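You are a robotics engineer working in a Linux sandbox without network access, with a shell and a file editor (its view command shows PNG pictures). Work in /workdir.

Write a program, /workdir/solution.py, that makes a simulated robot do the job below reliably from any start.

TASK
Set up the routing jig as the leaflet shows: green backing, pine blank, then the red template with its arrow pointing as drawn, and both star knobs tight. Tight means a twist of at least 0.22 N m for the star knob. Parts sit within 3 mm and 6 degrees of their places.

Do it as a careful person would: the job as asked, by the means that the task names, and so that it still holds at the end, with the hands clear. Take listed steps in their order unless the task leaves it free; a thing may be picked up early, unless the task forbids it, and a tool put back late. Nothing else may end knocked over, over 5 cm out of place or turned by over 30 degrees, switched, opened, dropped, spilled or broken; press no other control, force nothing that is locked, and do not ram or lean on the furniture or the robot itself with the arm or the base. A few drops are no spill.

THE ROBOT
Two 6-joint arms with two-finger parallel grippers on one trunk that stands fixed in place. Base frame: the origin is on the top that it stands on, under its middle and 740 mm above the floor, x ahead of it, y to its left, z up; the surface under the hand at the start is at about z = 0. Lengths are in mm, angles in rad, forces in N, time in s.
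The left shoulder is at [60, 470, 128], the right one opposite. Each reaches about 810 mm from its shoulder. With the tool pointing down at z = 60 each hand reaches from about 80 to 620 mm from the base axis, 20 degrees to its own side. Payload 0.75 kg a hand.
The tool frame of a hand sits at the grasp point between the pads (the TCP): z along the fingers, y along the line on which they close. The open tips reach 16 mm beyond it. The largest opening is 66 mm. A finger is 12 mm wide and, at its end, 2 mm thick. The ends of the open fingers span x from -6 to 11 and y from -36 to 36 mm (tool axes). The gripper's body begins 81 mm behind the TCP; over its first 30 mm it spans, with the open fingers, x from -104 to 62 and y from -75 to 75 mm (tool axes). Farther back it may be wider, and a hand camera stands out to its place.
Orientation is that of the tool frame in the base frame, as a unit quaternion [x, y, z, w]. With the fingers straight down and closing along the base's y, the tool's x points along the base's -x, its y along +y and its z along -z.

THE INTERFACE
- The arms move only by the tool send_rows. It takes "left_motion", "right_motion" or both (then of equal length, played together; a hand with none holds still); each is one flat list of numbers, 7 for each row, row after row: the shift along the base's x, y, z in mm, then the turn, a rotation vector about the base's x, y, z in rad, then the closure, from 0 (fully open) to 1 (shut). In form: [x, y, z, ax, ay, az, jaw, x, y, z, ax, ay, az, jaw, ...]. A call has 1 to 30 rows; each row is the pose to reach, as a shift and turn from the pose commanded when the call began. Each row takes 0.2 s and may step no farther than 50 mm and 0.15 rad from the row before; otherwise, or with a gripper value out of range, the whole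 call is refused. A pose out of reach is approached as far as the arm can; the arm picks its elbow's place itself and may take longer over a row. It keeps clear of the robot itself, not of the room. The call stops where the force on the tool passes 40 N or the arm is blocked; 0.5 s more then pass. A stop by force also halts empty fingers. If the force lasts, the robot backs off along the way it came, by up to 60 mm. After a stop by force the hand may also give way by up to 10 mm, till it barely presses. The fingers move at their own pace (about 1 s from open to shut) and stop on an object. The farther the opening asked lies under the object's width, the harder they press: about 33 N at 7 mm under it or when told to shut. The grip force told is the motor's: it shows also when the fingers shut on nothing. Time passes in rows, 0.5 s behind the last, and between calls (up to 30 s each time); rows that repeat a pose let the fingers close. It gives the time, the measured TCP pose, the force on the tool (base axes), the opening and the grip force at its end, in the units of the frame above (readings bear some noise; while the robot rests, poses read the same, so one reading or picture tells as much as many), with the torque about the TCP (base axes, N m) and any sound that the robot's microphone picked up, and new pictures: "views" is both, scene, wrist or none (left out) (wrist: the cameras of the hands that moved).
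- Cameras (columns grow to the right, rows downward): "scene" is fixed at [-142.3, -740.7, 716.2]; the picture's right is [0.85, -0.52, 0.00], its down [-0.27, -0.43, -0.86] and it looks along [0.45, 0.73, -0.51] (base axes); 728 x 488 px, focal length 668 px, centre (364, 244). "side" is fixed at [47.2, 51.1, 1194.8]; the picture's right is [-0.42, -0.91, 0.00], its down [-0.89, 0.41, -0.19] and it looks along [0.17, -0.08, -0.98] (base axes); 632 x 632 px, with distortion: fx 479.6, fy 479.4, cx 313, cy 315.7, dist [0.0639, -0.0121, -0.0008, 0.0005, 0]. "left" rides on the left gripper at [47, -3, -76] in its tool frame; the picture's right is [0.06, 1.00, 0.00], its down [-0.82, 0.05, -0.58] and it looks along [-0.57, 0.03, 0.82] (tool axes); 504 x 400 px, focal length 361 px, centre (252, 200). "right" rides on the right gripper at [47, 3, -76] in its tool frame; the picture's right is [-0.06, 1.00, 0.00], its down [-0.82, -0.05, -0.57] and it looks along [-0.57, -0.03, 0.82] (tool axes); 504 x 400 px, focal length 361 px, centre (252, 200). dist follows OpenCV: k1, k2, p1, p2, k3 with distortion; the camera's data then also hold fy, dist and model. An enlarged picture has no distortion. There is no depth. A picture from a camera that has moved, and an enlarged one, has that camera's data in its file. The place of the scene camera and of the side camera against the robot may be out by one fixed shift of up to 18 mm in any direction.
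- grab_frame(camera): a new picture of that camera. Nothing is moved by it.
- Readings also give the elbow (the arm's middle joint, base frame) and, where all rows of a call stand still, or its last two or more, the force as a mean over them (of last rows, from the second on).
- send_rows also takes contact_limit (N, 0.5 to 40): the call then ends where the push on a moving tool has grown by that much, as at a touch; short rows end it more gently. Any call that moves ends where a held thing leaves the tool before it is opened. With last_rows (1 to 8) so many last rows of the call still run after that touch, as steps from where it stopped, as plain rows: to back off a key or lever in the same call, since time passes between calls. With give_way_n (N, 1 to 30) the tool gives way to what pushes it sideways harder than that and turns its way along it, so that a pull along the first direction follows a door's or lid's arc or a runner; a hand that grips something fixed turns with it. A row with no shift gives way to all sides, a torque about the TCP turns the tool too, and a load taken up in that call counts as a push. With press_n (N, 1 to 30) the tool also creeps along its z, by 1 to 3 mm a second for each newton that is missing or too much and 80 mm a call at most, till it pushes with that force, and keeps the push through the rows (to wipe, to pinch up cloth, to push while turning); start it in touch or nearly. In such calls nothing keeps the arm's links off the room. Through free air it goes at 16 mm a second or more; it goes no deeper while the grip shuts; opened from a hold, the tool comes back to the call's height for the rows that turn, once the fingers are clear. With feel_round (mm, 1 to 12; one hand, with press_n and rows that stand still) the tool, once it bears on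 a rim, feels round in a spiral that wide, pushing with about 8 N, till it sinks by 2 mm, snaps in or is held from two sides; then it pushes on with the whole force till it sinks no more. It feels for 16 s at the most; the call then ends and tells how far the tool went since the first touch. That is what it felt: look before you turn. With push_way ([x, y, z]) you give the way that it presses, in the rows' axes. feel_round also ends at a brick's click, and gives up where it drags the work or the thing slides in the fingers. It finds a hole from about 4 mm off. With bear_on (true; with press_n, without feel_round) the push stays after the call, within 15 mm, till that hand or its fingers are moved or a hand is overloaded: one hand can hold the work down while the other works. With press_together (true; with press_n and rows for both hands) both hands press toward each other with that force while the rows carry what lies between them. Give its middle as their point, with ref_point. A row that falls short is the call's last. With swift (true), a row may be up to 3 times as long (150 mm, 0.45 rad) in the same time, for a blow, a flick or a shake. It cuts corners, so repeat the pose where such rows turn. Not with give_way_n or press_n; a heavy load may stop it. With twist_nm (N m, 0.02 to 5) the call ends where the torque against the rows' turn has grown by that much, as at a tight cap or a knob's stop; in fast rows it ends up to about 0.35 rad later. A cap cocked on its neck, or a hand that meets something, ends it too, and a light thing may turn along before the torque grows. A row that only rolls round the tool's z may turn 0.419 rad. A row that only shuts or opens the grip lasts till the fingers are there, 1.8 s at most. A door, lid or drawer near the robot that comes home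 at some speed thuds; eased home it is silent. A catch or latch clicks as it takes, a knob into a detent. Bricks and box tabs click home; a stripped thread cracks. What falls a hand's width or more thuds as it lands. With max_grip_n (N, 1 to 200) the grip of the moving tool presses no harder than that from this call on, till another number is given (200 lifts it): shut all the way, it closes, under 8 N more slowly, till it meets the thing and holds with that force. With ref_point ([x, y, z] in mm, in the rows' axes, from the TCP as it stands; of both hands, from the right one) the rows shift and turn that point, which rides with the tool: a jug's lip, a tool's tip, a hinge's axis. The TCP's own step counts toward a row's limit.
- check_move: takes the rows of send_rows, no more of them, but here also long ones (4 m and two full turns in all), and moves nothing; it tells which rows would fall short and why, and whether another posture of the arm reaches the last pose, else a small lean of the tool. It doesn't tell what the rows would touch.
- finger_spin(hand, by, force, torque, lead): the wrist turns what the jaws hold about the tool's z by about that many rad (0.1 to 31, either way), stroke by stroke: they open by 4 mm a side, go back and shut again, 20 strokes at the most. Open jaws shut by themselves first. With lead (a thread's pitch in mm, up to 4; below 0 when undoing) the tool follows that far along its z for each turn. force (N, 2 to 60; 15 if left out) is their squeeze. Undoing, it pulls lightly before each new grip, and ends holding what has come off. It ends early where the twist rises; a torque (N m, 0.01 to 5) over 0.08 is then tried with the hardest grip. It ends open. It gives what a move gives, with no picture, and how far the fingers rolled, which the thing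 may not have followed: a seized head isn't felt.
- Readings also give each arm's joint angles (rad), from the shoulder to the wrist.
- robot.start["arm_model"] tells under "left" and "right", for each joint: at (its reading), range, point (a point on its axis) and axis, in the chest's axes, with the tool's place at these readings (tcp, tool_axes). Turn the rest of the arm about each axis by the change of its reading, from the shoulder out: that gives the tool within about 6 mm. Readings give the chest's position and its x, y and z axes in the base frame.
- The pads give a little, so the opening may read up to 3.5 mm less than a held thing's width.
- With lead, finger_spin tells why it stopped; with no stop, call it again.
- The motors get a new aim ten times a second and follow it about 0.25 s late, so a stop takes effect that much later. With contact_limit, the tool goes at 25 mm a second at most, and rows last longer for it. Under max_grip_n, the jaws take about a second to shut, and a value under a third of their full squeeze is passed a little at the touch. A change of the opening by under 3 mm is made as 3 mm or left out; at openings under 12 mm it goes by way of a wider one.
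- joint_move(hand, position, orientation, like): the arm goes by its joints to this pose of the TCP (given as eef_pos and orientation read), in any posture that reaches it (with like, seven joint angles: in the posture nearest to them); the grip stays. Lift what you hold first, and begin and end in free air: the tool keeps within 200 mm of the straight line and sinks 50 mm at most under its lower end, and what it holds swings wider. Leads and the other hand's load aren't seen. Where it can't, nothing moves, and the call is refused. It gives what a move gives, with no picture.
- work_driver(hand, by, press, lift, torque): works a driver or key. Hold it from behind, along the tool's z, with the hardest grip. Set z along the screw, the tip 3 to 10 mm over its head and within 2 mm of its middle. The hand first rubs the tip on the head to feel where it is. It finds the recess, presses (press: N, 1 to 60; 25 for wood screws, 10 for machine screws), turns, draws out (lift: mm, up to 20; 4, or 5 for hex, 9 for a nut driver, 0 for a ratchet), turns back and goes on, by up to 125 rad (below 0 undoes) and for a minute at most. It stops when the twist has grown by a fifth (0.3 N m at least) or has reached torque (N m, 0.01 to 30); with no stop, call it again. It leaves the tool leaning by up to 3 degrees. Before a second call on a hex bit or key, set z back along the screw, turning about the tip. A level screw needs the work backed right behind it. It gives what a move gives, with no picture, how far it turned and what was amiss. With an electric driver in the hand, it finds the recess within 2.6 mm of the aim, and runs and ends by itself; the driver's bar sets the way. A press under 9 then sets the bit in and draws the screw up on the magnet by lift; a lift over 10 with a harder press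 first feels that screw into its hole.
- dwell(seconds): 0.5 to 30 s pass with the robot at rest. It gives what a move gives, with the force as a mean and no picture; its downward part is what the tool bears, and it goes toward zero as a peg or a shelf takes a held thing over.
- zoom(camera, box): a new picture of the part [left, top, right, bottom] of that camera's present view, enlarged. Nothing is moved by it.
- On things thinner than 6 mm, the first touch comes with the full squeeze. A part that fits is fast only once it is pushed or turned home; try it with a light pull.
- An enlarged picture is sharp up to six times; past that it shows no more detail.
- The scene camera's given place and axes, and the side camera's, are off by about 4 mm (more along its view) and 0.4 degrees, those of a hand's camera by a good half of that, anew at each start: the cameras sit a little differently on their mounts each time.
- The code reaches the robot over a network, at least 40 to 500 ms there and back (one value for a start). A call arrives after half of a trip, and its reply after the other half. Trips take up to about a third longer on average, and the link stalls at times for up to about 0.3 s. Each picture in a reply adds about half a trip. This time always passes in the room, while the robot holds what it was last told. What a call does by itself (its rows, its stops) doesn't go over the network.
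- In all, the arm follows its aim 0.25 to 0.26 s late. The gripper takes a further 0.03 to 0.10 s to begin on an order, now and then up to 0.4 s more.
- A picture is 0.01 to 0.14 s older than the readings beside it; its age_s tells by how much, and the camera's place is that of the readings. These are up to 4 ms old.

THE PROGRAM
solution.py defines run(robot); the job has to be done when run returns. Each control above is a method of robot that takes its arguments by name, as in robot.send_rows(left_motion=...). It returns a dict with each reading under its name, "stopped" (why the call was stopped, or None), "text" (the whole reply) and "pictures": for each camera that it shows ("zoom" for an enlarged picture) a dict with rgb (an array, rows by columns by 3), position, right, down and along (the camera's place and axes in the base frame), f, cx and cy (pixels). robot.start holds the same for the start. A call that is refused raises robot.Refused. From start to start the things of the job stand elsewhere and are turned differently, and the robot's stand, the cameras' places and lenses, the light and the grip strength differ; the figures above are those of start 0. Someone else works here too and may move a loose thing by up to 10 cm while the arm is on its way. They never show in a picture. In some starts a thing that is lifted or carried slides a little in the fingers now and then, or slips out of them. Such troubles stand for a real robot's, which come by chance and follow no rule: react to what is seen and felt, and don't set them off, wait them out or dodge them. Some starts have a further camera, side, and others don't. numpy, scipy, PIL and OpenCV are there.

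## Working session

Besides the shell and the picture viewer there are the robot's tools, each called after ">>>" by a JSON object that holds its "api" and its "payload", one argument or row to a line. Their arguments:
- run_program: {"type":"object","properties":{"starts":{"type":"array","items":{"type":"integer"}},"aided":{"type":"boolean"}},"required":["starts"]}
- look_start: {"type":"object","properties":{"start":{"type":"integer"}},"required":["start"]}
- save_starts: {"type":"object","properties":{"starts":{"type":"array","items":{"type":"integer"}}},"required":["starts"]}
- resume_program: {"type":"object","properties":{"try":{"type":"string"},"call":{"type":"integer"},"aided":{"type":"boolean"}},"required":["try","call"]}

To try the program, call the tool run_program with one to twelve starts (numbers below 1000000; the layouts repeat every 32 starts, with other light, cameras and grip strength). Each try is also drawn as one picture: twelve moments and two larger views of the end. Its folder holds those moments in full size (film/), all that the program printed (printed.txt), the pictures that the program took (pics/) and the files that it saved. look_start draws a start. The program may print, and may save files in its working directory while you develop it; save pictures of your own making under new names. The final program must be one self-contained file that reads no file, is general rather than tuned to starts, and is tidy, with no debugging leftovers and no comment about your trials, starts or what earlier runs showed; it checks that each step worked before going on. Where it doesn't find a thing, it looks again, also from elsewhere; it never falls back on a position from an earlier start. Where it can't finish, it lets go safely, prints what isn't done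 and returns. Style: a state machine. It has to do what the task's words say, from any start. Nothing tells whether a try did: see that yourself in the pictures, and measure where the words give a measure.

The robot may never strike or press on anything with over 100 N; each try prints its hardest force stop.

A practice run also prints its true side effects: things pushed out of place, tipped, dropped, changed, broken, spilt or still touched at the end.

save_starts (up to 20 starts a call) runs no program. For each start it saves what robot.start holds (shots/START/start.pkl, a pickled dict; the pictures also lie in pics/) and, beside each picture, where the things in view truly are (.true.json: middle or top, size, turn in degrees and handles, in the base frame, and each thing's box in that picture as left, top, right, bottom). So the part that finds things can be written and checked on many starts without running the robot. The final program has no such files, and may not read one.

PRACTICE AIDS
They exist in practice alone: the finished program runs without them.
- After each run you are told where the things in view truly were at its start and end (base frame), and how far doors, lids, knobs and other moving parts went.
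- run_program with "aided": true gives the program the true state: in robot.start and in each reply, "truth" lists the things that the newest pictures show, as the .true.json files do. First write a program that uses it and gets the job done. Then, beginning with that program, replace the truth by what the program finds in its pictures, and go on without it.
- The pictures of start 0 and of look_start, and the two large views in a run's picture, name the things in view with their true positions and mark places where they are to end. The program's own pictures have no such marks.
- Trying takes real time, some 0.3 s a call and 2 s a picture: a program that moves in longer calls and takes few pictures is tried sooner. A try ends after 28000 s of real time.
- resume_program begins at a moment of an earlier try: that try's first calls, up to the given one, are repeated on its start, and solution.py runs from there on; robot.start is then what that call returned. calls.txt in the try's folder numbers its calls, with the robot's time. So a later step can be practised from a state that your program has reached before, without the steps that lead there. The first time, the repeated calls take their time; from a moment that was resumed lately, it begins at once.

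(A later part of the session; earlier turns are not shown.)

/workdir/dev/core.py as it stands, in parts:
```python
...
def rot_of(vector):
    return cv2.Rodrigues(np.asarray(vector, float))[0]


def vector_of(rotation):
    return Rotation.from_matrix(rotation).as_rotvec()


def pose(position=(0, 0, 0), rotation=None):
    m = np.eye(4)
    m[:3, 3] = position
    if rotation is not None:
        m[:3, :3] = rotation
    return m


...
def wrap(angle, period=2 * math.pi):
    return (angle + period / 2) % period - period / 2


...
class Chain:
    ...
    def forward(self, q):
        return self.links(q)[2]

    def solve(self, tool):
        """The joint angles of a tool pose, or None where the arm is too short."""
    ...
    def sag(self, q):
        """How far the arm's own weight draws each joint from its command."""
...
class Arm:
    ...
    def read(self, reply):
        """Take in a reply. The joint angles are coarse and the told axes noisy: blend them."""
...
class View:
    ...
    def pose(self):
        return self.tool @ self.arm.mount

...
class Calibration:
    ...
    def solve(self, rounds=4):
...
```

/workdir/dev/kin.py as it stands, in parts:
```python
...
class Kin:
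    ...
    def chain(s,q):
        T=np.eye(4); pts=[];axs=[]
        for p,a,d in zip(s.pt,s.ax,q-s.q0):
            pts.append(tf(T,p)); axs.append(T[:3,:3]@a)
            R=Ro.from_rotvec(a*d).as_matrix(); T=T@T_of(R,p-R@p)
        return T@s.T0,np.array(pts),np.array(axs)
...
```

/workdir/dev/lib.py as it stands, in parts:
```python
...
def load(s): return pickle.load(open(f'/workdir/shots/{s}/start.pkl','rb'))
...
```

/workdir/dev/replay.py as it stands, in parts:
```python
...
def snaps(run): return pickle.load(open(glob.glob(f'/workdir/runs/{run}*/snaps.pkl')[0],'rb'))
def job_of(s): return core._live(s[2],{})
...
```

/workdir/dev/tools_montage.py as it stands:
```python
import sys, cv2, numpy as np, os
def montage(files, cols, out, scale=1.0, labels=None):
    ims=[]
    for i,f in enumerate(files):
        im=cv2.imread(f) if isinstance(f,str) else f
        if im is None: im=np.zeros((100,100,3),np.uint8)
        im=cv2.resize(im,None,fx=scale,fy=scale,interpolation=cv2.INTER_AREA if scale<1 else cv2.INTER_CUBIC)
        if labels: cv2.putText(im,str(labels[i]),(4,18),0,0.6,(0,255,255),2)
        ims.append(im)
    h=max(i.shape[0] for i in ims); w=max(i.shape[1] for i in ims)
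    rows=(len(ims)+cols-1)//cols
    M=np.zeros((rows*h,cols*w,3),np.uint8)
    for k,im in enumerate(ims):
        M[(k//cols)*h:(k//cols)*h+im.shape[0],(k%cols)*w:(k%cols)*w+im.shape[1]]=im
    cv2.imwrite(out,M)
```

```bash
cd /workdir; cat dev/devrun.py dev/logger.py dev/exp.py dev/replay.py dev/b.sh dev/brief.py dev/feels.py; ls runs
```

```text
_out=open('out.txt','w'); _kept=[]; _snaps=[]; _base=0
np.set_printoptions(precision=2,suppress=True,linewidth=200)
def note(*a): print(*a,file=_out,flush=True)
def keep(view,kind,T): _kept.append((len(_R.log)-1,kind.name,inverse(view.pose)@T))
def _plain(o,memo):
    if id(o) in memo: return memo[id(o)]
    if type(o).__name__ in ('Job','Arm','Chain','Step','Calibration','Bench','Thing','Plan','Grasp'):
        d=memo[id(o)]={'__class__':type(o).__name__}
        d.update({k:_plain(v,memo) for k,v in vars(o).items() if k!='sightings'}); return d
    if isinstance(o,Kind): return '@k'+o.name
    if o is _R: return '@robot'
    if isinstance(o,(list,tuple)): return [_plain(v,memo) for v in o]
    if isinstance(o,dict): return {k:v for k,v in o.items() if k!='pictures'}
    if isinstance(o,np.ndarray): return o.copy()
    return o
def _live(o,memo):
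    if id(o) in memo: return memo[id(o)]
    if isinstance(o,dict) and '__class__' in o:
        x=memo[id(o)]=object.__new__(globals()[o['__class__']]); x.sightings={}
        for k,v in o.items():
            if k!='__class__': setattr(x,k,_live(v,memo))
        return x
    if isinstance(o,str) and o=='@robot': return _R
    if isinstance(o,str) and o[:2]=='@k': return [v for v in globals().values() if isinstance(v,Kind) and v.name==o[2:]][0]
    if isinstance(o,list): return [_live(v,memo) for v in o]
    return o
_plans={}
def snapshot(job,state):
    if state is State.TIGHTEN: _plans[job.step.name]=job.plan
    note('   call',_base+len(_R.log)); _snaps.append((_base+len(_R.log),state.name,_plain(job,{})))
def run(robot):
    global _R,_base
    import os,glob,traceback
    _R=Rec(robot)
    try:
        if 'arm_model' not in robot.start or robot.start['time']>0:
            d,_base=open('/workdir/dev/resume.txt').read().split(); _base=int(_base)
            _,name,data=[s for s in _pk.load(open(glob.glob(f'/workdir/runs/{d}*/snaps.pkl')[0],'rb')) if s[0]==_base][0]
            job=_live(data,{})
            if os.path.exists('/workdir/dev/exp.py'): exec(open('/workdir/dev/exp.py').read(),{**globals(),'job':job,'state':State[name]})
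            else: job.run(State[name])
        else:
            job=Job(_R); job.run()
            if os.path.exists('/workdir/dev/retwist') and all(s.done for s in job.steps):
                note('RETWIST'); job.step=job.steps[8]; job.plan=_plans[job.step.name]; job.step.done=False; job.run(State.APPROACH)
    except Exception: note(traceback.format_exc()); raise
    finally: _R.save(); _pk.dump(_kept,open('kept.pkl','wb')); _pk.dump(_snaps,open('snaps.pkl','wb'))
import pickle as _pk, time as _tm
class Rec:
    def __init__(s,robot): s._r=robot; s.log=[]; s.start=robot.start; s.Refused=robot.Refused; s.tag=None
    def __getattr__(s,n):
        f=getattr(s._r,n)
        def g(**k):
            r=f(**k); s.log.append(dict(name=n,args=k,r=r,tag=s.tag)); return r
        return g
    def save(s):
        def slim(r):
            r=dict(r); r['pictures']={c:{**p,'rgb':cv2.imencode('.png',p['rgb'])[1]} for c,p in (r.get('pictures') or {}).items()}; return r
        _pk.dump(dict(start=slim(s.start),log=[{**l,'r':slim(l['r'])} for l in s.log]),open('log.pkl','wb'))
self=job; plan,arm,step=job.plan,job.left,job.step
arm.roll(arm.roll_left - STROKE, 0)
plan.target = pose(plan.target[:3, 3], rot_z(yaw_of(arm.tool @ inverse(plan.grasp.tool))))
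self.measure_held(tag="hover")
tool=self.tool_for(plan.target); ends=apply(self.held,[[0,0,-24]])
out=unit((tool[:3,3]-arm.chain.shoulder)*[1,1,0]); side=np.cross(UP,out)
def rel(): 
    d=(arm.tool-tool)[:3,3]; return np.round([d@out,d@side,d[2]],1)
for width,force in ((4,6),(6,6),(4,4)):
  for a,b in ((0,0),(-2,0),(-2,2),(-2,-2),(-4,0),(1,1)):
    aim=shifted(tool,out*a+side*b)
    self.align(arm,raised(aim,13),ends,0.6,1.5,3); before=rel(); t=arm.reply['time']
    arm.feel(width,force); txt=arm.reply['text']; k=txt.find('first touch')
    note('TRIAL',width,force,(a,b),before,rel(),'%.0fs'%(arm.reply['time']-t),np.round(arm.force),txt[k+12:k+32].split('\n')[0],(arm.reply['stopped'] or '')[19:70])
    arm.line(raised(arm.tool,10))
# restore a Job from a run's snapshots, with recorded pictures as Views
from lib import *
import core, pickle, glob
from core import *
core.note=lambda *a: None; core.keep=lambda *a: None
class R:
    tag=None
    def check_move(s,**k): return {'text':''}
_src=open('/workdir/dev/devrun.py').read()
_src=_src[_src.index('def _live'):_src.index('def snapshot')]
core._R=R(); exec(_src,core.__dict__)
def snaps(run): return pickle.load(open(glob.glob(f'/workdir/runs/{run}*/snaps.pkl')[0],'rb'))
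def job_of(s): return core._live(s[2],{})
def view_at(job,L,i):
    l=L['log'][i]; side=l['args']['camera']; arm=getattr(job,side)
    j=i
    while j>=0 and not (L['log'][j]['name']=='send_rows' and side+'_motion' in L['log'][j]['args']): j-=1
    arm.read(L['log'][j]['r'])
    return View(arm,l['r']['pictures'][side],arm.q,arm.width)
python3 /workdir/dev/brief.py "$@" | sed 's/ p([0-2]\.[0-9] -\?[0-2]\.[0-9] [0-4]° s\(0\.[7-9].\|1.00\))//g; s/!!out of reach!! RECOVER/OOR/g; s/!!stopped in row . (\(left\|right\) hand): the held thing left[^!]*!! RECOVER/SLIP/g; s/ near(s0\.\(6.\|5[5-9]\) [0-2]\..)//g; s/ \[[lr][0-9.]*\]//g; s/ SET_DOWN/ set/g; s/ pull\.\.\.\.\.\.\( 0\.[0-6].\)*\.$/ ok/' | grep -v "^ *[0-9]* [a-zA-Z ]*:\( set\)*\( r-\?[0-5]\| r2[0-4]\| ok\| SURVEY\| FINISH\)$" | cut -c1-400
# compact summary of runs: one line per step, with oddities
import sys,re,glob
for pat in sys.argv[1:]:
  for d in sorted(glob.glob(f'/workdir/runs/{pat}*')):
    print('==',d.split('/')[-1]); line=''; name=None; last=''
    for l in open(d+'/out.txt'):
        w=l.split()
        if l.startswith('STATE'):
            n=' '.join(w[2:-2]); s=w[1]; t=w[-1]
            if s!='CHOOSE' and n!=name:
                if line: print(line)
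                name=n; line=f'{float(t):4.0f} {n}:'
            if s not in('CHOOSE','APPROACH','CARRY','CHECK','GRASP','INSERT','TIGHTEN'): line+=' '+s
        elif l.startswith('plan'): line+=f' [{w[1][0]}{float(w[2]):.1f}]'
        elif l.startswith('STOPPED'): line+=' !!'+l[8:70].strip()+'!!'
        elif l.startswith('RETW'): print(line); line='RETWIST'
        elif l.startswith('reached'):
            v=[float(x) for x in re.findall(r'-?[\d.]+(?:e-?\d+)?',l)]; line+=' r%.0f'%v[2]
        elif l.startswith('placed'):
            v=[float(x) for x in re.findall(r'-?\d[\d.]*',l)]; line+=' p(%.1f %.1f %.0f° s%.2f)'%((v[0]**2+v[1]**2)**.5,v[2],v[3],v[4])
        elif l.startswith('near'):
            s=float(re.search(r's(\d\.\d+)',l)[1]); v=[float(x) for x in re.findall(r'-?\d[\d.]*',l)]
            if s<0.7 or max(map(abs,v[:3]))>3: line+=' near(s%.2f %.1f)'%(s,max(map(abs,v[:3])))
        elif l.startswith('held'):
            v=[float(x) for x in re.findall(r'-?\d[\d.]*',l)]
            if (max(map(abs,v[:3]))>3.5 or max(map(abs,v[3:5]))>5) and v[6]>0.7 and not last.startswith('held!'): line+=' held(%.0f %.0f %.0f %.0f° s%.2f)'%(*v[:3],v[4],v[6]); l='held!'
            elif last.startswith('held!'): l='held!'
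        elif l.startswith('stroke'): line+='.'
        elif l.startswith('twist'): line+=' %.2f'%float(w[1])
        elif l.startswith('pull'): line+=' pull'
        elif l.startswith('dragged'): line+=' '+l.strip()
        elif l.startswith('Trace'): line+=' CRASH'
        last=l
    print(line)
from lib import *; import sys,re
def slimlog(d): return pickle.load(open(d+'/log.pkl','rb'))
for pat in sys.argv[2:]:
  for d in sorted(glob.glob(f'/workdir/runs/{pat}*')):
    L=slimlog(d)['log']; S=pickle.load(open(d+'/snaps.pkl','rb'))
    for i,l in enumerate(L):
        if 'feel_round' in l['args']:
            s=[s for s in S if s[0]<=i][-1]; name=s[2]['step']['name']
            if not re.search(sys.argv[1],name): continue
            p=next(L[j]['r'] for j in range(i-1,0,-1) if L[j]['name']=='send_rows')
            t=[x for x in l['r']['text'].split('\n') if not re.match(r'(time|left_|right_|chest|sound)',x)]
            t=re.sub(r'left hand:? ?','',' '.join(t))
            print(d[-7:],name[-6:],l['args']['feel_round'],'%.0fs'%(l['r']['time']-p['time']),np.round(np.array(l['r']['left_eef_pos'])-p['left_eef_pos'],1),t[:170])
003_start6
004_start6
005_start10
005_start14
005_start21
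005_start7
006_start10
006_start14
007_start14
008_start10
008_start14
008_start24
008_start26
008_start3
008_start7
009_start3
010_start1
011_start0
012_start0
012_start22
013_start22
014_start0
015_start0
016_start0
017_start0
018_start1
019_start12
019_start2
019_start7
020_start14
020_start6
021_start13
021_start23
021_start25
021_start28
021_start29
021_start31
021_start5
021_start9
022_start36
022_start37
022_start40
022_start43
022_start47
022_start48
022_start49
022_start50
022_start51
022_start52
022_start59
022_start62
023_start43
```

```bash
cd /workdir; cat runs/023_start43/out.txt | cut -c1-260 | head -40; cd dev; python3 feels.py 'knob' 021 022 | cut -c1-260; python3 feels.py 'peg|fence|collar|templ|blank|backing' 022_start43 022_start47 022_start48| cut -c1-260
```

```text
held [ 0.04 -0.    0.   -0.16  0.02 -0.24] s0.70 n0.68 m16.0 w 31.1
held [ 0.18 -0.02 -0.22 -0.51  0.18 -0.35] s0.72 n0.67 m15.5 w 31.1
held [ 0.21 -0.03 -0.26 -0.79  0.25 -0.46] s0.73 n0.65 m15.4 w 31.1
align 2 [ 0.06 -1.36  1.19] 1.42 [0. 0. 0.]
feel None
TRIAL 4 6 (0, 0) [ 0.6 -1.2 14.2] [ 1.6 -0.9  7.2] 18s [-2. -5.  7.]  [-0.9, 1.1, -1.6] 
align 2 [-1.31  0.91 -0.31] 1.67 [-1.  1. -1.]
feel stopped in row 1 (left hand): it sank and bears again, or is held from two sides; the commanded pose is now the measured one
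TRIAL 4 6 (-2, 0) [-3.6  0.3 12.7] [ 1.7 -1.2  7.6] 15s [-0.  0.  5.]  [0.7, -2.2, -2.1] eft hand): it sank and bears again, or is held from
align 2 [-0.73  0.56  0.2 ] 0.94 [-0. -0. -1.]
feel None
TRIAL 4 6 (-2, 2) [-2.9  2.2 13.2] [-4.8 -5.9  9.6] 11s [ 2. -4.  6.]  [-7.6, -5.1, -0.1] 
align 2 [-0.16  0.46  0.49] 0.5 [-1.  0. -2.]
feel None
TRIAL 4 6 (-2, -2) [-2.3 -1.6 13.5] [ 1.5 -1.4  6.5] 18s [2. 3. 4.]  [-0.1, 0.0, -1.1] 
Traceback (most recent call last):
  File "solution.py", line 1990, in run
    if os.path.exists('/workdir/dev/exp.py'): exec(open('/workdir/dev/exp.py').read(),{**globals(),'job':job,'state':State[name]})
                                              ~~~~^^^^^^^^^^^^^^^^^^^^^^^^^^^^^^^^^^^^^^^^^^^^^^^^^^^^^^^^^^^^^^^^^^^^^^^^^^^^^^^^
  File "<string>", line 12, in <module>
  File "solution.py", line 1523, in align
    arm.line(tool, 12)
    ~~~~~~~~^^^^^^^^^^
  File "solution.py", line 358, in line
    self.follow([q - self.offset for q in path if q is not None] or [self.q], **options)
    ~~~~~~~~~~~^^^^^^^^^^^^^^^^^^^^^^^^^^^^^^^^^^^^^^^^^^^^^^^^^^^^^^^^^^^^^^^^^^^^^^^^^
  File "solution.py", line 272, in follow
    raise Stopped(stop)
<run_path>.Stopped: stopped in row 3 (left hand): the force on the tool passed its limit at 40 N (the readings are from after the stop); the commanded pose is now the measured one

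start36 t knob 2 18s [ 2.2 -1.2 -1.3] left joints allow a turn about the tool's z of: [5.76, -0.175] the left tool went since the first touch: [-0.1, 0.2, 0.0]
start43 t knob 2 18s [ 2.7 -0.9 -0.2] left joints allow a turn about the tool's z of: [5.76, -0.175] the left tool went since the first touch: [0.2, 0.5, 0.0]
start49 t knob 2 18s [ 0.   0.1 -5.2] left joints allow a turn about the tool's z of: [5.76, -0.175] the left tool went since the first touch: [-0.5, 1.3, -1.6]
start43 fence 3 18s [ 5.9 -1.7 -7.4] left joints allow a turn about the tool's z of: [1.92, -4.014] the left tool went since the first touch: [2.8, 0.3, -0.5]
start43 fence 3 9s [  0.4  -1.4 -13.7] left joints allow a turn about the tool's z of: [1.92, -4.014] the left tool went since the first touch: [-2.5, 0.5, -11.0] stopped in row 1 (): it sank and bears again, 
start43 ft peg 3 18s [ 2.5 -0.6 -2.9] left joints allow a turn about the tool's z of: [3.84, -2.094] the left tool went since the first touch: [0.0, 0.8, -1.3]
start43 ft peg 4 9s [ -1.1  -1.  -17. ] left joints allow a turn about the tool's z of: [3.84, -2.094] the left tool went since the first touch: [-3.1, 1.1, -14.3] stopped in row 1 (): it sank and bears again, 
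start43 ht peg 3 10s [ -1.8   0.9 -18.1] left joints allow a turn about the tool's z of: [2.967, -2.967] the left tool went since the first touch: [-3.0, 2.7, -15.8] stopped in row 1 (): it sank and bears again,
start43 blank 3 18s [ 1.4 -0.8 -1.1] left joints allow a turn about the tool's z of: [2.094, -4.014] the left tool went since the first touch: [0.0, 0.2, -1.0]
start43 mplate 3 10s [ -0.3  -1.  -29.6] left joints allow a turn about the tool's z of: [2.094, -4.014] the left tool went since the first touch: [-1.7, 1.1, -25.2] stopped in row 1 (): it sank and bears again,
start43 collar 3 7s [  0.2  -0.6 -20.1] left joints allow a turn about the tool's z of: [2.967, -3.142] the left tool went since the first touch: [-1.3, 0.4, -17.6] stopped in row 1 (): it sank and bears again,
start43 collar 3 10s [ -0.4  -1.9 -21.1] left joints allow a turn about the tool's z of: [2.967, -2.967] the left tool went since the first touch: [-3.3, 1.5, -18.3] stopped in row 1 (): it sank and bears again,
start47 fence 3 18s [ 3.  -1.5 -7.3] left joints allow a turn about the tool's z of: [1.92, -4.014] the left tool went since the first touch: [0.8, -0.6, -0.9]
start47 fence 3 9s [ -0.1   1.3 -14.3] left joints allow a turn about the tool's z of: [1.92, -4.014] the left tool went since the first touch: [-2.9, 2.5, -10.8] stopped in row 1 (): it sank and bears again, 
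start47 ft peg 3 10s [ -0.4   0.7 -18.6] left joints allow a turn about the tool's z of: [3.84, -2.269] the left tool went since the first touch: [-2.5, 1.5, -14.9] stopped in row 1 (): it sank and bears again, 
start47 ht peg 3 18s [ 3.4 -3.4 -5.4] left joints allow a turn about the tool's z of: [2.967, -3.142] the left tool went since the first touch: [0.4, -0.9, -3.3]
start47 ht peg 4 14s [  0.6   1.  -17.5] left joints allow a turn about the tool's z of: [2.793, -3.142] the left tool went since the first touch: [-2.8, 4.1, -14.0] stopped in row 1 (): it sank and bears again,
start47 mplate 3 10s [  0.1   1.  -27.8] left joints allow a turn about the tool's z of: [1.92, -4.014] the left tool went since the first touch: [-2.4, 2.7, -24.9] stopped in row 1 (): it sank and bears again, 
start47 collar 3 6s [  1.    0.4 -20. ] left joints allow a turn about the tool's z of: [3.142, -2.967] the left tool went since the first touch: [-2.7, 1.5, -18.8] stopped in row 1 (): it sank and bears again,
start47 collar 3 7s [ -0.3   0.6 -13. ] left joints allow a turn about the tool's z of: [2.967, -3.142] the left tool went since the first touch: [-1.1, 1.0, -11.9] stopped in row 1 (): it sank and bears again,
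start48 fence 3 4s [ -1.2  -1.2 -14.3] left joints allow a turn about the tool's z of: [2.094, -4.014] the left tool went since the first touch: [-0.2, -0.1, -9.3] stopped in row 1 (): it sank and bears again,
start48 ft peg 3 15s [  2.1   0.2 -12.5] left joints allow a turn about the tool's z of: [3.84, -2.094] the left tool went since the first touch: [-0.4, 1.8, -11.4] stopped in row 1 (): it sank and bears again, 
start48 ht peg 3 4s [  2.4  -2.1 -10.6] left joints allow a turn about the tool's z of: [2.967, -2.967] the left tool went since the first touch: [2.0, -1.9, -8.7] stopped in row 1 (): it sank and bears again, 
start48 mplate 3 9s [ -1.2  -0.3 -28.1] left joints allow a turn about the tool's z of: [2.094, -4.014] the left tool went since the first touch: [-2.5, 1.0, -25.3] stopped in row 1 (): it sank and bears again,
start48 collar 3 10s [ -0.9  -1.3 -18.9] left joints allow a turn about the tool's z of: [2.967, -3.142] the left tool went since the first touch: [-2.2, -0.3, -18.2] stopped in row 1 (): it sank and bears again
start48 collar 3 7s [  0.4   0.3 -19.5] left joints allow a turn about the tool's z of: [2.967, -2.967] the left tool went since the first touch: [-0.8, 0.9, -18.0] stopped in row 1 (): it sank and bears again,
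```

```bash
cd /workdir; grep -h -B1 -A1 "^pull" runs/02[12]*/out.txt | grep -v "^--" | grep -v STATE | cut -c1-200 | head -120
```

```text
down 2 [ 2.72 -0.17  8.44] [-1.  2. 12.]
pull [ 2.12 -3.66 10.44] [ 1.51 -0.75  8.89] [ 1. -1. -0.]
STOPPED out of reach
down 2 [ 1.51 -0.73  8.15] [-2.  3. 11.]
pull [ 0.24 -2.    6.58] [0.04 0.05 0.44] [  4.  -2. -20.]
down 2 [ 0.53 -1.22  5.74] [-2.  2.  5.]
pull [ 1.05 -0.71  5.79] [-0.09 -0.01  0.29] [  1.  -2. -10.]
down 2 [ 0.83 -1.52  6.36] [-2.  1. 11.]
pull [ 0.47 -1.82  6.92] [-0.1   0.    0.19] [  7.  -6. -22.]
down 2 [-0.46  0.29  8.72] [-0.  1. 11.]
pull [ 0.76 -0.86  7.27] [-0.05  0.04  0.13] [  2.  -2. -11.]
down 2 [ 0.83 -1.63  5.33] [-3.  1. 12.]
pull [ 1.23 -1.21  5.23] [-0.03  0.08  0.25] [  5.  -3. -21.]
down 2 [ 0.54 -0.78  6.83] [-2.  4. 10.]
pull [1.49 0.11 6.08] [-0.08  0.11  0.09] [  3.  -1. -11.]
down 2 [ 0.8  -1.72  6.5 ] [-3.  2.  8.]
pull [ 1.   -0.82  5.9 ] [-0.09 -0.1   0.2 ] [  4.  -3. -18.]
down 2 [ 0.44 -0.9   6.54] [-1.  2. 10.]
pull [ 0.02 -0.96  6.82] [0.14 0.1  0.01] [  1.   0. -10.]
down 2 [ 0.81 -1.    5.61] [-3.  1. 10.]
pull [ 0.86 -1.01  5.8 ] [ 0.02 -0.08  0.32] [  2.  -1. -16.]
down 2 [ 0.25 -0.51  5.7 ] [-0.  2.  3.]
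pull [0.92 0.16 5.54] [ 0.03 -0.09  0.38] [  2.  -1. -15.]
down 2 [ 0.62 -1.25  5.48] [-1.  1.  7.]
pull [ 0.63 -1.25  5.82] [-0.04  0.02  0.66] [  4.  -2. -20.]
down 2 [ 0.29 -0.7   5.53] [ 1. -0.  8.]
pull [ 0.24 -0.48  5.78] [-0.06 -0.02  0.17] [  1.  -2. -14.]
down 2 [ 0.5  -1.3   5.57] [-2.  1.  8.]
pull [ 0.48 -1.44  5.34] [ 0.02 -0.08  0.18] [  3.  -2. -18.]
down 2 [ 0.02 -0.38  5.48] [ 1. -0.  4.]
pull [ 0.07 -0.41  7.26] [-0.03 -0.1   0.  ] [  4.  -5. -14.]
down 2 [ 0.8  -1.33  5.63] [ 0. -1.  2.]
pull [ 0.71 -1.26  6.22] [-0.    0.07  0.39] [  6.  -3. -19.]
down 2 [ 0.51 -0.82  6.41] [-2.  2.  4.]
pull [ 0.07 -0.9   6.48] [-0.07  0.11  0.17] [ 3. -3. -9.]
down 2 [ 2.17 -0.81  8.68] [-4.  1. 11.]
pull [-0.14 -6.34 10.37] [ 0.26 -0.38  4.28] [ 1. -1. -1.]
held [ 0.05 -0.01 -0.    0.04 -0.   -0.27] s0.71 n0.64 m15.1 w 30.8
down 2 [ 3.39 -1.63  8.38] [-0. -1. 15.]
pull [-1.38 -4.64 10.36] [-2.32  2.47  0.66] [-1.  0. -1.]
down 2 [ 0.16 -1.37  5.34] [-2.  0.  3.]
pull [-0.04 -1.57  5.85] [-0.05 -0.02  0.19] [  5.  -4. -22.]
down 2 [-0.18 -0.21  4.9 ] [-0. -0.  7.]
pull [-0.57 -0.6   5.67] [ 0.08 -0.02  0.  ] [  2.  -3. -12.]
down 2 [ 0.9  -1.56  5.99] [-2.  0.  9.]
pull [ 0.66 -1.32  5.71] [-0.07  0.02  0.12] [  5.  -2. -15.]
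down 2 [ 0.64 -0.6   6.05] [-1. -1.  9.]
pull [ 0.1  -0.79  6.55] [-0.01  0.02  0.09] [  3.  -2. -14.]
down 2 [ 3.42 -1.17  7.82] [-2.  0. 14.]
pull [ 2.06 -7.16  9.99] [ 0.91 -0.62  4.81] [-1. -0. -1.]
held [ 0.05 -0.   -0.01  0.03 -0.12  0.1 ] s0.69 n0.66 m14.4 w 31.1
down 2 [ 2.95 -0.94  8.12] [-1.  0. 19.]
pull [-7.3  -6.43  2.14] [-2.61 -0.55  1.8 ] [-1.  0. -0.]
down 2 [ 1.24 -0.98  5.94] [-0.  0.  8.]
pull [ 1.38 -0.17  6.23] [-0.16 -0.06  1.04] [  4.  -3. -19.]
down 2 [0.67 0.12 4.86] [-1.  1.  8.]
pull [0.74 0.51 4.5 ] [ 0.04 -0.05  0.18] [  1.  -1. -12.]
down 2 [ 0.23 -1.2   5.97] [-1. -0.  4.]
pull [ 0.13 -1.38  6.04] [-0.04 -0.26  0.3 ] [  5.  -2. -18.]
down 2 [ 0.28 -0.62  5.3 ] [-2.  2.  8.]
pull [0.34 0.   4.72] [ 0.04 -0.17  0.12] [  1.  -0. -12.]
down 2 [-0.21  0.31  7.85] [-2.  2. 10.]
pull [ 0.34 -1.21  7.62] [0.1  0.02 0.21] [  2.  -1. -14.]
down 2 [-0.18  0.25  7.5 ] [-2.  3.  7.]
pull [-1.   -0.48  9.61] [-0.16  0.23  5.29] [ 1. -1. -1.]
held [ 0.13 -0.1   0.06  0.   -0.04 -0.75] s0.05 n0.65 m-10.6 w 31.0
down 2 [ 0.27 -0.12  4.63] [ 1. -2.  9.]
pull [-0.72 -1.05  5.49] [0.12 0.14 0.04] [ 6. -7. -3.]
down 2 [ 0.84 -1.87  6.35] [-2.  0. 10.]
pull [ 0.93 -1.28  6.47] [-0.01  0.03  0.17] [  5.  -2. -21.]
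down 2 [ 0.07 -0.01  5.5 ] [ 1. -1.  6.]
pull [-0.17 -0.27  5.51] [0.   0.   0.08] [  3.  -4. -13.]
down 2 [ 0.03 -1.65  5.96] [-1. -0. 10.]
pull [-0.18 -2.02  5.87] [-0.06 -0.06  0.19] [  4.  -1. -18.]
down 2 [-0.1  -0.66  5.64] [-3.  2.  5.]
pull [-0.6  -0.67  6.32] [ 0.   -0.07  0.03] [  2.  -4. -12.]
down 2 [ 1.7  -1.64  5.87] [-4.  2. 10.]
pull [ 1.49 -2.11  6.44] [0.1  0.14 0.33] [  2.  -1. -17.]
down 2 [ 1.24 -0.66  6.4 ] [-1.  3.  6.]
pull [ 1.25 -0.24  6.01] [ 0.09 -0.03  0.22] [  2.  -1. -10.]
down 2 [ 0.09 -1.27  6.32] [-2. -0.  8.]
pull [ 0.66 -0.41  6.22] [-0.17 -0.02  0.31] [  6.  -4. -19.]
down 2 [ 0.39 -0.31  4.85] [ 0. -0.  3.]
pull [-0.49  0.92  5.29] [-0.1   0.03  0.18] [  3.  -4. -15.]
down 2 [ 0.78 -2.06  6.93] [-2.  0. 12.]
pull [ 1.21 -1.26  6.89] [-0.02  0.01  0.16] [  3.  -2. -16.]
```

```bash
cd /workdir/dev; cat > an50.py <<'E'
from lib import *; import sys,re
for pat in ('021','022'):
  for d in sorted(glob.glob(f'/workdir/runs/{pat}*')):
    L=pickle.load(open(d+'/log.pkl','rb'))['log']
    for i,l in enumerate(L):
        if 'feel_round' in l['args']:
            nx=[x for x in L[i+1:i+6] if x['name']=='send_rows']
            # accumulate shifts till a call that lifts
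            tot=np.zeros(3)
            for x in nx:
                rows=np.array(x['args']['left_motion']).reshape(-1,7); tot+=rows[-1,:3]
                if rows[-1,2]>8:
                    got=np.array(x['r']['left_eef_pos'])-l['r']['left_eef_pos']
                    if not l['r']['stopped'] or np.random.rand()<0.12: print(d[-7:],bool(l['r']['stopped']),np.round(tot,1),np.round(got-tot,1),np.round(l['r']['left_force']))
                    break
E
python3 an50.py | sort -k2,2 | cut -c1-120
```

```text
_start5 False [  3.3 -12.1  39.9] [  1.4  -1.  -11.6] [-2.  0. 10.]
_start5 False [-1.   0.1 42.3] [ 1.2  1.1 -8.8] [-6.  4. 10.]
_start5 False [-1.7  2.6 14.7] [-5.5  3.5 -7.2] [ 2. -1.  9.]
_start5 False [-3.4  2.2 48.8] [-4.3  1.7 -9.2] [ 2. -1.  7.]
_start5 False [-8.8 14.5 34.2] [ -3.9   4.4 -12.3] [-1.  2. 12.]
_start9 False [-5.5  1.3 62. ] [ -3.5   6.7 -11.4] [ 2. -3.  8.]
start13 False [ 2.8  0.4 52. ] [ 5.7  1.6 -7.2] [-7.  4.  7.]
start23 False [-2.   0.3 13.7] [-3.6 -0.6 -5.9] [-3.  4. 10.]
start23 False [-2.3  5.1 13.4] [ -2.9   0.9 -10.5] [-2.  3.  7.]
start25 False [ 0.1 -2.5 42. ] [ -8.5   6.3 -14.4] [  8. -10.   8.]
start25 False [-0.2  2.  38.6] [ 2.4  2.8 -6.6] [-5.  3. 11.]
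start28 False [-2.7 -0.2 63.1] [  2.   -0.5 -10. ] [-7.  6. 10.]
start29 False [-0.   1.5 43. ] [-0.3  3.5 -9.7] [-4. -1.  9.]
start31 False [-5.2  2.9 66.4] [ -0.3  11.3 -10.7] [ 2. -6.  8.]
start36 False [ 1.2  1.5 13.2] [-2.3 -2.2 -9. ] [-4.  4.  9.]
start36 False [-0.7 -1.5 12.2] [ 4.5  5.5 -7.9] [-6.  2. 11.]
start36 False [-4.   4.  67.7] [ 0.4  8.4 -9.4] [ 4. -4.  8.]
start36 False [-4.7 -2.9  7.9] [-2.2  2.2 -7.3] [2. 0. 9.]
start37 False [-0.4  0.1 12.5] [-3.2  4.2 -7. ] [ 1. -3.  8.]
start40 False [ 0.1 -0.1 13.1] [ -0.1   6.3 -11.1] [-4.  1.  9.]
start40 False [ 0.1 -0.2 13.1] [-7.6  4.7 -6.2] [ 4. -2.  8.]
start40 False [-0.2 -0.6 13.1] [-6.5  5.1 -6.6] [ 4. -2.  7.]
start40 False [-0.4 -0.2 13. ] [-5.   2.6 -6.3] [ 2. -1.  2.]
start40 False [-0.5 -0.5 13.1] [-2.9  2.7 -8.8] [-0. -1.  8.]
start40 False [-0.7  1.5 51.7] [ 6.5  4.2 -7. ] [-7.  3.  7.]
start40 False [-1.1  1.6 63. ] [ 6.1 -0.3 -8.1] [-11.   4.   9.]
start43 False [ 0.3  0.9 12.8] [-1.7  1.  -9.1] [-5.  2. 12.]
start43 False [ 2.6  1.  63.3] [ -0.2   1.8 -12.5] [-6.  4.  9.]
start43 False [-0.5  1.3 37.3] [-0.7  1.  -9.7] [-5.  4.  8.]
start47 False [-0.  -0.3 12.7] [ -4.7   6.  -10.4] [ 2. -3.  8.]
start47 False [-2.   0.1 37.5] [ -0.   -0.9 -10.4] [-6.  5.  7.]
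start49 False [-1.  -1.   7.2] [ 0.3 -0.2 -8.1] [ 2. -4.  8.]
start49 False [-1.2  0.7 12. ] [ 3.5  8.1 -9.2] [-4. -1.  6.]
start50 False [12.9 -8.2 34. ] [  7.7  10.7 -10.8] [-2. -4. 12.]
start51 False [ 11.2 -10.3  37.1] [  1.    3.6 -10.4] [-1. -1.  8.]
start51 False [-0.  -0.4 13.2] [ 0.2  0.9 -6.3] [-3.  1.  7.]
start52 False [ 0.2 -3.3 41.6] [ -3.3   3.5 -13.7] [ 1. -2. 10.]
start52 False [ 11.2 -10.5  35.5] [-0.1  1.4 -4.7] [-2.  2.  4.]
start52 False [-0.2  3.  41.3] [ 3.3  6.4 -9.1] [-4. -2. 10.]
start52 False [-4.   2.5 49.8] [-7.8  2.8 -8.3] [ 7. -3.  7.]
_start9 True [ 0.7 -1.4 52.7] [ 0.7 -0.2 -1.8] [ 2.  1. -1.]
_start9 True [ 2.3 -2.4 52.5] [ 0.7 -0.6 -4.1] [ 0. -2.  3.]
start23 True [ 1.8 -2.3 60.5] [ 1.3  0.3 -2.4] [0. 0. 3.]
start23 True [ 2.7 -3.9 48.1] [-0.3  0.  -1.4] [-1.  1.  6.]
start25 True [ 2.7 -1.4 50.3] [ 0.1  0.3 -4.3] [ 1. -1.  5.]
start28 True [ 1.4  8.9 48.3] [ 0.7 -0.4 -3.2] [ 0. -0. -1.]
start28 True [ 1.7 -2.4 60.5] [-0.5 -0.2 -3.8] [-1.  1.  2.]
start28 True [ 6.8 -7.2 51.2] [ 0.5 -0.2 -3.8] [ 0. -0.  5.]
start29 True [ 0.4 -2.1 55.5] [ 1.4 -0.4 -2.6] [-0.  0.  4.]
start29 True [ 0.8 -1.1 60. ] [-1.3 -0.2 -4.4] [ 1. -0.  4.]
start36 True [-0.4 -0.5 60.8] [ 0.3 -0.7 -4. ] [ 1. -2.  4.]
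start40 True [ 3.  -2.2 51.2] [-0.1 -0.4 -2.8] [-1. -0.  4.]
start43 True [ 1.9 -1.2 51. ] [ 0.4 -0.6 -3.4] [-0. -1.  1.]
start51 True [ 1.4 -3.3 50.6] [-0.5 -0.  -4.1] [ 1. -1.  1.]
start51 True [ 2.2 -0.9 60.5] [-0.4  0.6 -3.6] [-0. -1.  5.]
```

```bash
cd /workdir/dev; cat > an51.py <<'E'
from replay import *
import sys
X=[];Y=[];who=[]
for pat in ('021','022'):
  for d in sorted(glob.glob(f'/workdir/runs/{pat}*')):
    L=pickle.load(open(d+'/log.pkl','rb')); S=pickle.load(open(d+'/snaps.pkl','rb'))
    job=job_of(S[2]); arm=job.left; cmd=None; n0=len(X)
    for l in L['log']:
        if l['name']!='send_rows' or 'left_motion' not in l['args']: continue
        r=l['r']; arm.read(r); rows=np.array(l['args']['left_motion']).reshape(-1,7)
        if r['stopped'] and 'now the measured' in r['stopped']: cmd=arm.chain.forward(arm.q); continue
        if 'press_n' in l['args'] or r['stopped'] or 'out of reach' in r['text']: cmd=None
        if cmd is None: continue
        cmd=pose(cmd[:3,3]+rows[-1,:3],rot_of(rows[-1,3:6])@cmd[:3,:3])
        qc=arm.chain.solve(cmd)
        if qc is None: continue
        wind=wrap(qc-arm.q)+arm.chain.sag(arm.q)
        T=arm.chain.forward(arm.q)
        J=np.array([np.r_[(arm.chain.forward(arm.q+s)-T)[:3,3]/1000,vector_of(arm.chain.forward(arm.q+s)[:3,:3]@T[:3,:3].T)] for s in np.eye(6)*1e-4])/1e-4
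        tau=J@np.r_[r['left_force'],r['left_wrist_torque']]
        X.append(tau);Y.append(wind);who.append(d[-7:])
X=np.array(X);Y=np.array(Y);who=np.array(who)
print(len(X))
for j in range(6):
    A=np.c_[X[:,j],np.ones(len(X))]; c=np.linalg.lstsq(A,Y[:,j],rcond=None)[0]
    print(j,c*1000,'res',np.std(Y[:,j]-A@c)*1000,'sd',np.std(Y[:,j])*1000)
for w in sorted(set(who))[:8]:
    m=who==w; print(w,[np.round(np.linalg.lstsq(np.c_[X[m,j],np.ones(m.sum())],Y[m,j],rcond=None)[0]*1000,1) for j in range(5)])
E
python3 an51.py
```

```text
3549
0 [-1.91 -0.69] res 8.67943769253347 sd 8.689813343769098
1 [-3.11  6.92] res 12.392298843930966 sd 12.59942636508829
2 [-4.35 19.1 ] res 16.3833874358892 sd 16.62189930513031
3 [-10.89   1.48] res 16.20814046001631 sd 16.256523867491065
4 [ -0.16 -15.72] res 19.81835214528772 sd 19.818444183038586
5 [-65.93  -4.66] res 16.501858020263292 sd 17.498097619856107
_start5 [array([-1.4,  2.3]), array([-4.9,  6.1]), array([-0.3, 17. ]), array([-16.9,   0.6]), array([  0.4, -10.9])]
_start9 [array([ 0.5, -0.7]), array([-4.6,  7.6]), array([-5.2, 20.7]), array([-13. ,   3.5]), array([  6.4, -18. ])]
start13 [array([-6.7,  0.8]), array([-0.3,  3.7]), array([-4.7, 23.6]), array([-8.9, -1.9]), array([ -4.5, -17.1])]
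start23 [array([-1.7, -1. ]), array([-2.8,  6.1]), array([-3.8, 15.4]), array([-15.2,   6.2]), array([ -2.9, -10.7])]
start25 [array([-1.3,  1.7]), array([-3.2, 10.7]), array([-2.8, 13.5]), array([ 2.2, -2.5]), array([-5.6, -9.5])]
start28 [array([-1.5,  0.2]), array([-4.4,  7.3]), array([-2.7, 17.5]), array([-5.5, -0.8]), array([ -1.4, -15.3])]
start29 [array([-3. , -3.5]), array([-3.5,  7.1]), array([-4.2, 19.6]), array([-8.1,  4.8]), array([  1.6, -17.6])]
start31 [array([-3.6, -3.6]), array([-3.7,  6.6]), array([-2.8, 19.9]), array([-12.5,   8.4]), array([  1.6, -16.5])]
```

```bash
cd /workdir/dev; cat > an51.py <<'E'
from replay import *
import sys
X=[];Y=[];who=[]
for pat in ('021','022'):
  for d in sorted(glob.glob(f'/workdir/runs/{pat}*')):
    L=pickle.load(open(d+'/log.pkl','rb')); S=pickle.load(open(d+'/snaps.pkl','rb'))
    job=job_of(S[2]); arm=job.left; prev=None
    for l in L['log']:
        if l['name']!='send_rows' or 'left_motion' not in l['args']: continue
        r=l['r']; arm.read(r); rows=np.array(l['args']['left_motion']).reshape(-1,7)
        T=arm.chain.forward(arm.q)
        J=np.array([np.r_[(arm.chain.forward(arm.q+s)-T)[:3,3]/1000,vector_of(arm.chain.forward(arm.q+s)[:3,:3]@T[:3,:3].T)] for s in np.eye(6)*1e-4])/1e-4
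        tau=J@np.r_[r['left_force'],r['left_wrist_torque']]
        if prev is not None and not ('press_n' in l['args'] or r['stopped'] or 'out of reach' in r['text']) and np.linalg.norm(rows[-1,:3])<25 and np.linalg.norm(rows[-1,3:6])<0.1:
            dq=np.linalg.solve(J.T,np.r_[rows[-1,:3]/1000,rows[-1,3:6]])
            X.append(tau-prev[1]);Y.append(dq-(arm.q-prev[0]));who.append(d[-7:])
        prev=(arm.q,tau)
X=np.array(X);Y=np.array(Y);who=np.array(who)
print(len(X))
for j in range(6):
    c=X[:,j]@Y[:,j]/(X[:,j]@X[:,j])
    print(j,c*1000,'res',np.std(Y[:,j]-X[:,j]*c)*1000,'sd',np.std(Y[:,j])*1000, 'tau sd',X[:,j].std())
for w in sorted(set(who))[:8]:
    m=who==w; print(w,[np.round(X[m,j]@Y[m,j]/(X[m,j]@X[m,j])*1000,1) for j in range(6)])
E
python3 an51.py
```

```text
3082
0 -1.122772651909525 res 2.1842870435159027 sd 2.2109998479796573 tau sd 0.3055646855068748
1 -4.074771864180158 res 5.433097757905082 sd 6.927495253381598 tau sd 1.063412804427197
2 -3.0926312245229632 res 5.147358762784115 sd 5.809627509673894 tau sd 0.8806308320004775
3 -3.84696971257605 res 2.7946268233421647 sd 2.8528626568750237 tau sd 0.14949842545191755
4 -5.37390628208939 res 4.117345208311924 sd 4.776587828973603 tau sd 0.4529809025086703
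5 -35.07846408196909 res 4.648718164392823 sd 5.389159857277807 tau sd 0.0773898634012359
_start5 [np.float64(-2.1), np.float64(-3.8), np.float64(-2.1), np.float64(-2.9), np.float64(-5.5), np.float64(-33.6)]
_start9 [np.float64(-0.6), np.float64(-3.9), np.float64(-5.2), np.float64(-1.3), np.float64(-6.4), np.float64(-37.2)]
start13 [np.float64(-1.4), np.float64(-4.5), np.float64(-1.8), np.float64(-2.3), np.float64(-5.4), np.float64(-44.5)]
start23 [np.float64(-2.1), np.float64(-3.9), np.float64(-2.9), np.float64(-3.1), np.float64(-6.6), np.float64(-36.2)]
start25 [np.float64(-0.4), np.float64(-3.6), np.float64(-2.9), np.float64(-2.5), np.float64(-7.7), np.float64(-34.2)]
start28 [np.float64(-1.1), np.float64(-4.1), np.float64(-4.7), np.float64(-0.6), np.float64(-4.1), np.float64(-40.4)]
start29 [np.float64(-0.0), np.float64(-4.6), np.float64(-3.0), np.float64(-3.8), np.float64(-4.9), np.float64(-32.3)]
start31 [np.float64(-0.9), np.float64(-3.2), np.float64(-2.9), np.float64(-6.6), np.float64(-6.1), np.float64(-29.8)]
```

```bash
cd /workdir; python3 - <<'E'
import glob,re,collections
D=collections.defaultdict(list)
for d in sorted(glob.glob('runs/02[0-2]*')+glob.glob('runs/019*')):
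    name=None
    for l in open(d+'/out.txt'):
        if l.startswith('STATE'): name=l.split()[-3]
        if l.startswith('reached'):
            v=[float(x) for x in re.findall(r'-?[\d.]+(?:e-?\d+)?',l)]; D[name].append((round(v[2],1)))
for k,v in D.items(): print(k,sorted(v))
E
grep -n -A12 "STATE INSERT blank" runs/022_start43/out.txt | cut -c1-150; grep -n -A22 "STATE INSERT fence" runs/022_start43/out.txt | cut -c1-150 | head -30
```

```text
fence [-3.8, -3.3, -2.2, -1.7, -1.6, -1.2, -1.2, -1.1, -1.1, -1.0, -0.8, -0.8, -0.7, -0.6, -0.4, -0.3, -0.2, -0.1, -0.1, -0.1, -0.0, 0.1, 0.2, 1.0, 1.0, 6.6, 7.2]
peg [-2.8, -2.7, -2.4, -2.4, -2.2, -2.2, -2.0, -1.9, -1.9, -1.7, -1.7, -1.6, -1.6, -1.5, -1.4, -1.4, -1.2, -1.1, -1.1, -1.1, -1.0, -1.0, -0.9, -0.9, -0.7, -0.7, -0.7, -0.6, -0.5, -0.5, -0.4, -0.4, -0.3, -0.1, -0.1, -0.1, -0.1, 0.4, 0.6, 0.6, 0.7, 1.1, 1.7, 1.8, 2.4, 2.5, 2.9, 4.4, 5.3, 5.8, 11.1, 13.8, 13.9, 13.9, 13.9, 14.0, 14.4, 14.4, 14.5, 14.7, 14.8, 15.0, 15.2, 15.2, 15.6, 15.9, 16.2]
backing [15.7, 20.4, 20.8, 21.1, 21.2, 21.2, 21.5, 21.6, 21.6, 21.6, 21.7, 21.8, 21.8, 21.8, 21.9, 22.0, 22.1, 22.5, 22.5, 22.6, 23.0, 23.0, 23.2, 23.8, 24.2]
blank [0.1, 0.2, 1.1, 3.4, 3.6, 3.7, 3.8, 3.9, 4.2, 4.2, 4.4, 4.5, 4.6, 4.6, 4.6, 4.7, 4.7, 4.8, 4.9, 5.1, 5.3, 5.5, 5.6, 5.7, 5.7, 10.8]
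template [0.4, 0.4, 0.6, 0.6, 0.6, 0.8, 0.8, 0.9, 1.1, 1.2, 1.4, 1.4, 1.5, 1.7, 1.7, 1.8, 1.8, 1.9, 1.9, 2.2, 2.2, 2.3, 2.3, 2.5, 2.6]
collar [-1.2, -1.2, -1.1, -1.0, -0.9, -0.8, -0.6, -0.5, -0.2, -0.1, -0.0, -0.0, -0.0, 0.0, 0.0, 0.1, 0.1, 0.1, 0.1, 0.1, 0.2, 0.2, 0.3, 0.3, 0.4, 0.4, 0.4, 0.4, 0.5, 0.5, 0.5, 0.5, 0.5, 0.6, 0.7, 0.7, 0.8, 1.0, 1.1, 1.1, 1.2, 1.2, 1.4, 1.4, 5.1, 6.4, 6.8, 6.9, 6.9, 8.3, 18.0]
269:STATE INSERT blank t 503.6
270-   call 244
271-held [ 0.02  0.06  0.05 -0.02 -0.    0.02] s0.93 n0.58 m13.9 w 55.1
272-held [-0.22  0.06  0.35 -0.02 -0.01  0.02] s0.92 n0.58 m14.2 w 55.1
273-held [-0.25  0.06  0.38 -0.02 -0.01  0.02] s0.92 n0.58 m14.2 w 55.1
274-align 2 [ 0.67  0.51 -1.12] 0.87 [ 2. -1. -1.]
275-align 7 [ 0.02 -1.18  0.83] 1.28 [-1. -0. -0.]
276-down 8 [ 2.08 -0.3   3.89] [-1.  2.  2.]
277-feel None
278-down 4 [ 5.32 -1.82  6.37] [-3.  1. 12.]
279-held [-0.16 -0.05 -0.16 -0.39  0.04  0.07] s0.95 n0.58 m14.5 w 55.1
280-held [-0.3  -0.18 -0.37 -0.82  0.21  0.05] s0.97 n0.58 m15.9 w 55.1
281-held [-0.3  -0.2  -0.39 -0.9   0.22  0.05] s0.97 n0.58 m16.1 w 55.1
--
313:STATE INSERT blank t 641.1
314-   call 315
315-held [ 0.05 -0.03  0.04 -0.04 -0.02  0.01] s0.95 n0.58 m14.7 w 55.1
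316-held [ 0.16 -0.03  0.04 -0.07 -0.08  0.02] s0.95 n0.58 m14.7 w 55.1
317-held [ 0.17 -0.04  0.04 -0.09 -0.08  0.02] s0.95 n0.58 m14.6 w 55.1
318-align 2 [-0.44 -0.09 -0.74] 0.7 [ 1. -0. -0.]
319-align 6 [-0.4  -0.18  0.16] 0.54 [ 1. -1. -1.]
320-down 8 [0.69 0.69 2.11] [ 1. -1. -1.]
321-down 4 [-0.28  0.49  1.04] [-0.  0. -1.]
322-held [-0.04  0.03 -0.03  0.06  0.02 -0.01] s0.93 n0.58 m16.1 w 55.1
323-held [-0.16  0.04 -0.05  0.12  0.08 -0.02] s0.95 n0.57 m15.9 w 55.1
324-held [-0.15  0.04 -0.05  0.12  0.08 -0.02] s0.95 n0.57 m15.9 w 55.1
325-reached [-0.48 -0.26  5.08 -0.11  0.16  0.08] [-0.  0. -1.]
82:STATE INSERT fence t 218.0
83-   call 99
84-held [0.11 0.21 0.16 0.02 0.1  0.05] s0.98 n0.57 m16.2 w 19.6
85-held [ 3.16  0.06  0.47 -0.06 -1.41 -0.11] s0.98 n0.56 m17.3 w 19.6
86-held [ 4.78  0.05 -0.39 -0.06 -1.55 -0.11] s1.00 n0.55 m17.1 w 19.6
87-align 3 [0.32 0.27 0.17] 0.61 [-3.  2. -2.]
88-feel None
89-held [ 0.11 -0.15  0.09 -0.06 -0.13  0.01] s0.98 n0.57 m16.2 w 19.6
90-held [ 1.1  -0.01 -1.2  -0.15  0.37  0.2 ] s0.98 n0.56 m17.3 w 19.6
91-held [ 2.48 -0.02 -2.11 -0.1   0.36  0.19] s0.98 n0.53 m16.9 w 19.6
92-reached [ 1.34  6.16  6.64  0.6  -0.46 -0.51] [-5.  4.  8.]
93-STATE CHECK fence t 244.9
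94-   call 107
95-placed fence [ 0.63 -0.23  4.73] 1.7 deg s0.09 n0.68
96-placed fence [ 0.74  4.88 -3.82] 2.8 deg s0.24 n2.23
97-STATE SEARCH fence t 255.7
98-   call 113
99-stock fence [(array([428.9, 252.7,  34. ]), 0)] [(0.98, 68)]
100-STATE CHOOSE fence t 265.0
101-   call 117
102-plan left 0.21 True [429. 253.  51.] [ 3.3  0.  -2. ] [422. 248.  42.]
103-STATE APPROACH fence t 265.0
104-   call 117
--
116:STATE INSERT fence t 289.3
117-   call 131
118-held [-0.04  0.27 -0.05  0.04 -0.01  0.3 ] s1.00 n0.55 m17.1 w 19.6
119-held [ 0.72  0.13  1.06 -0.02 -1.2   0.12] s1.00 n0.54 m17.3 w 19.6
120-held [ 0.58  0.13  1.33 -0.1  -1.32  0.13] s1.00 n0.54 m17.5 w 19.6
121-align 3 [-0.41 -0.25 -1.23] 0.53 [ 0.  1. -2.]
```

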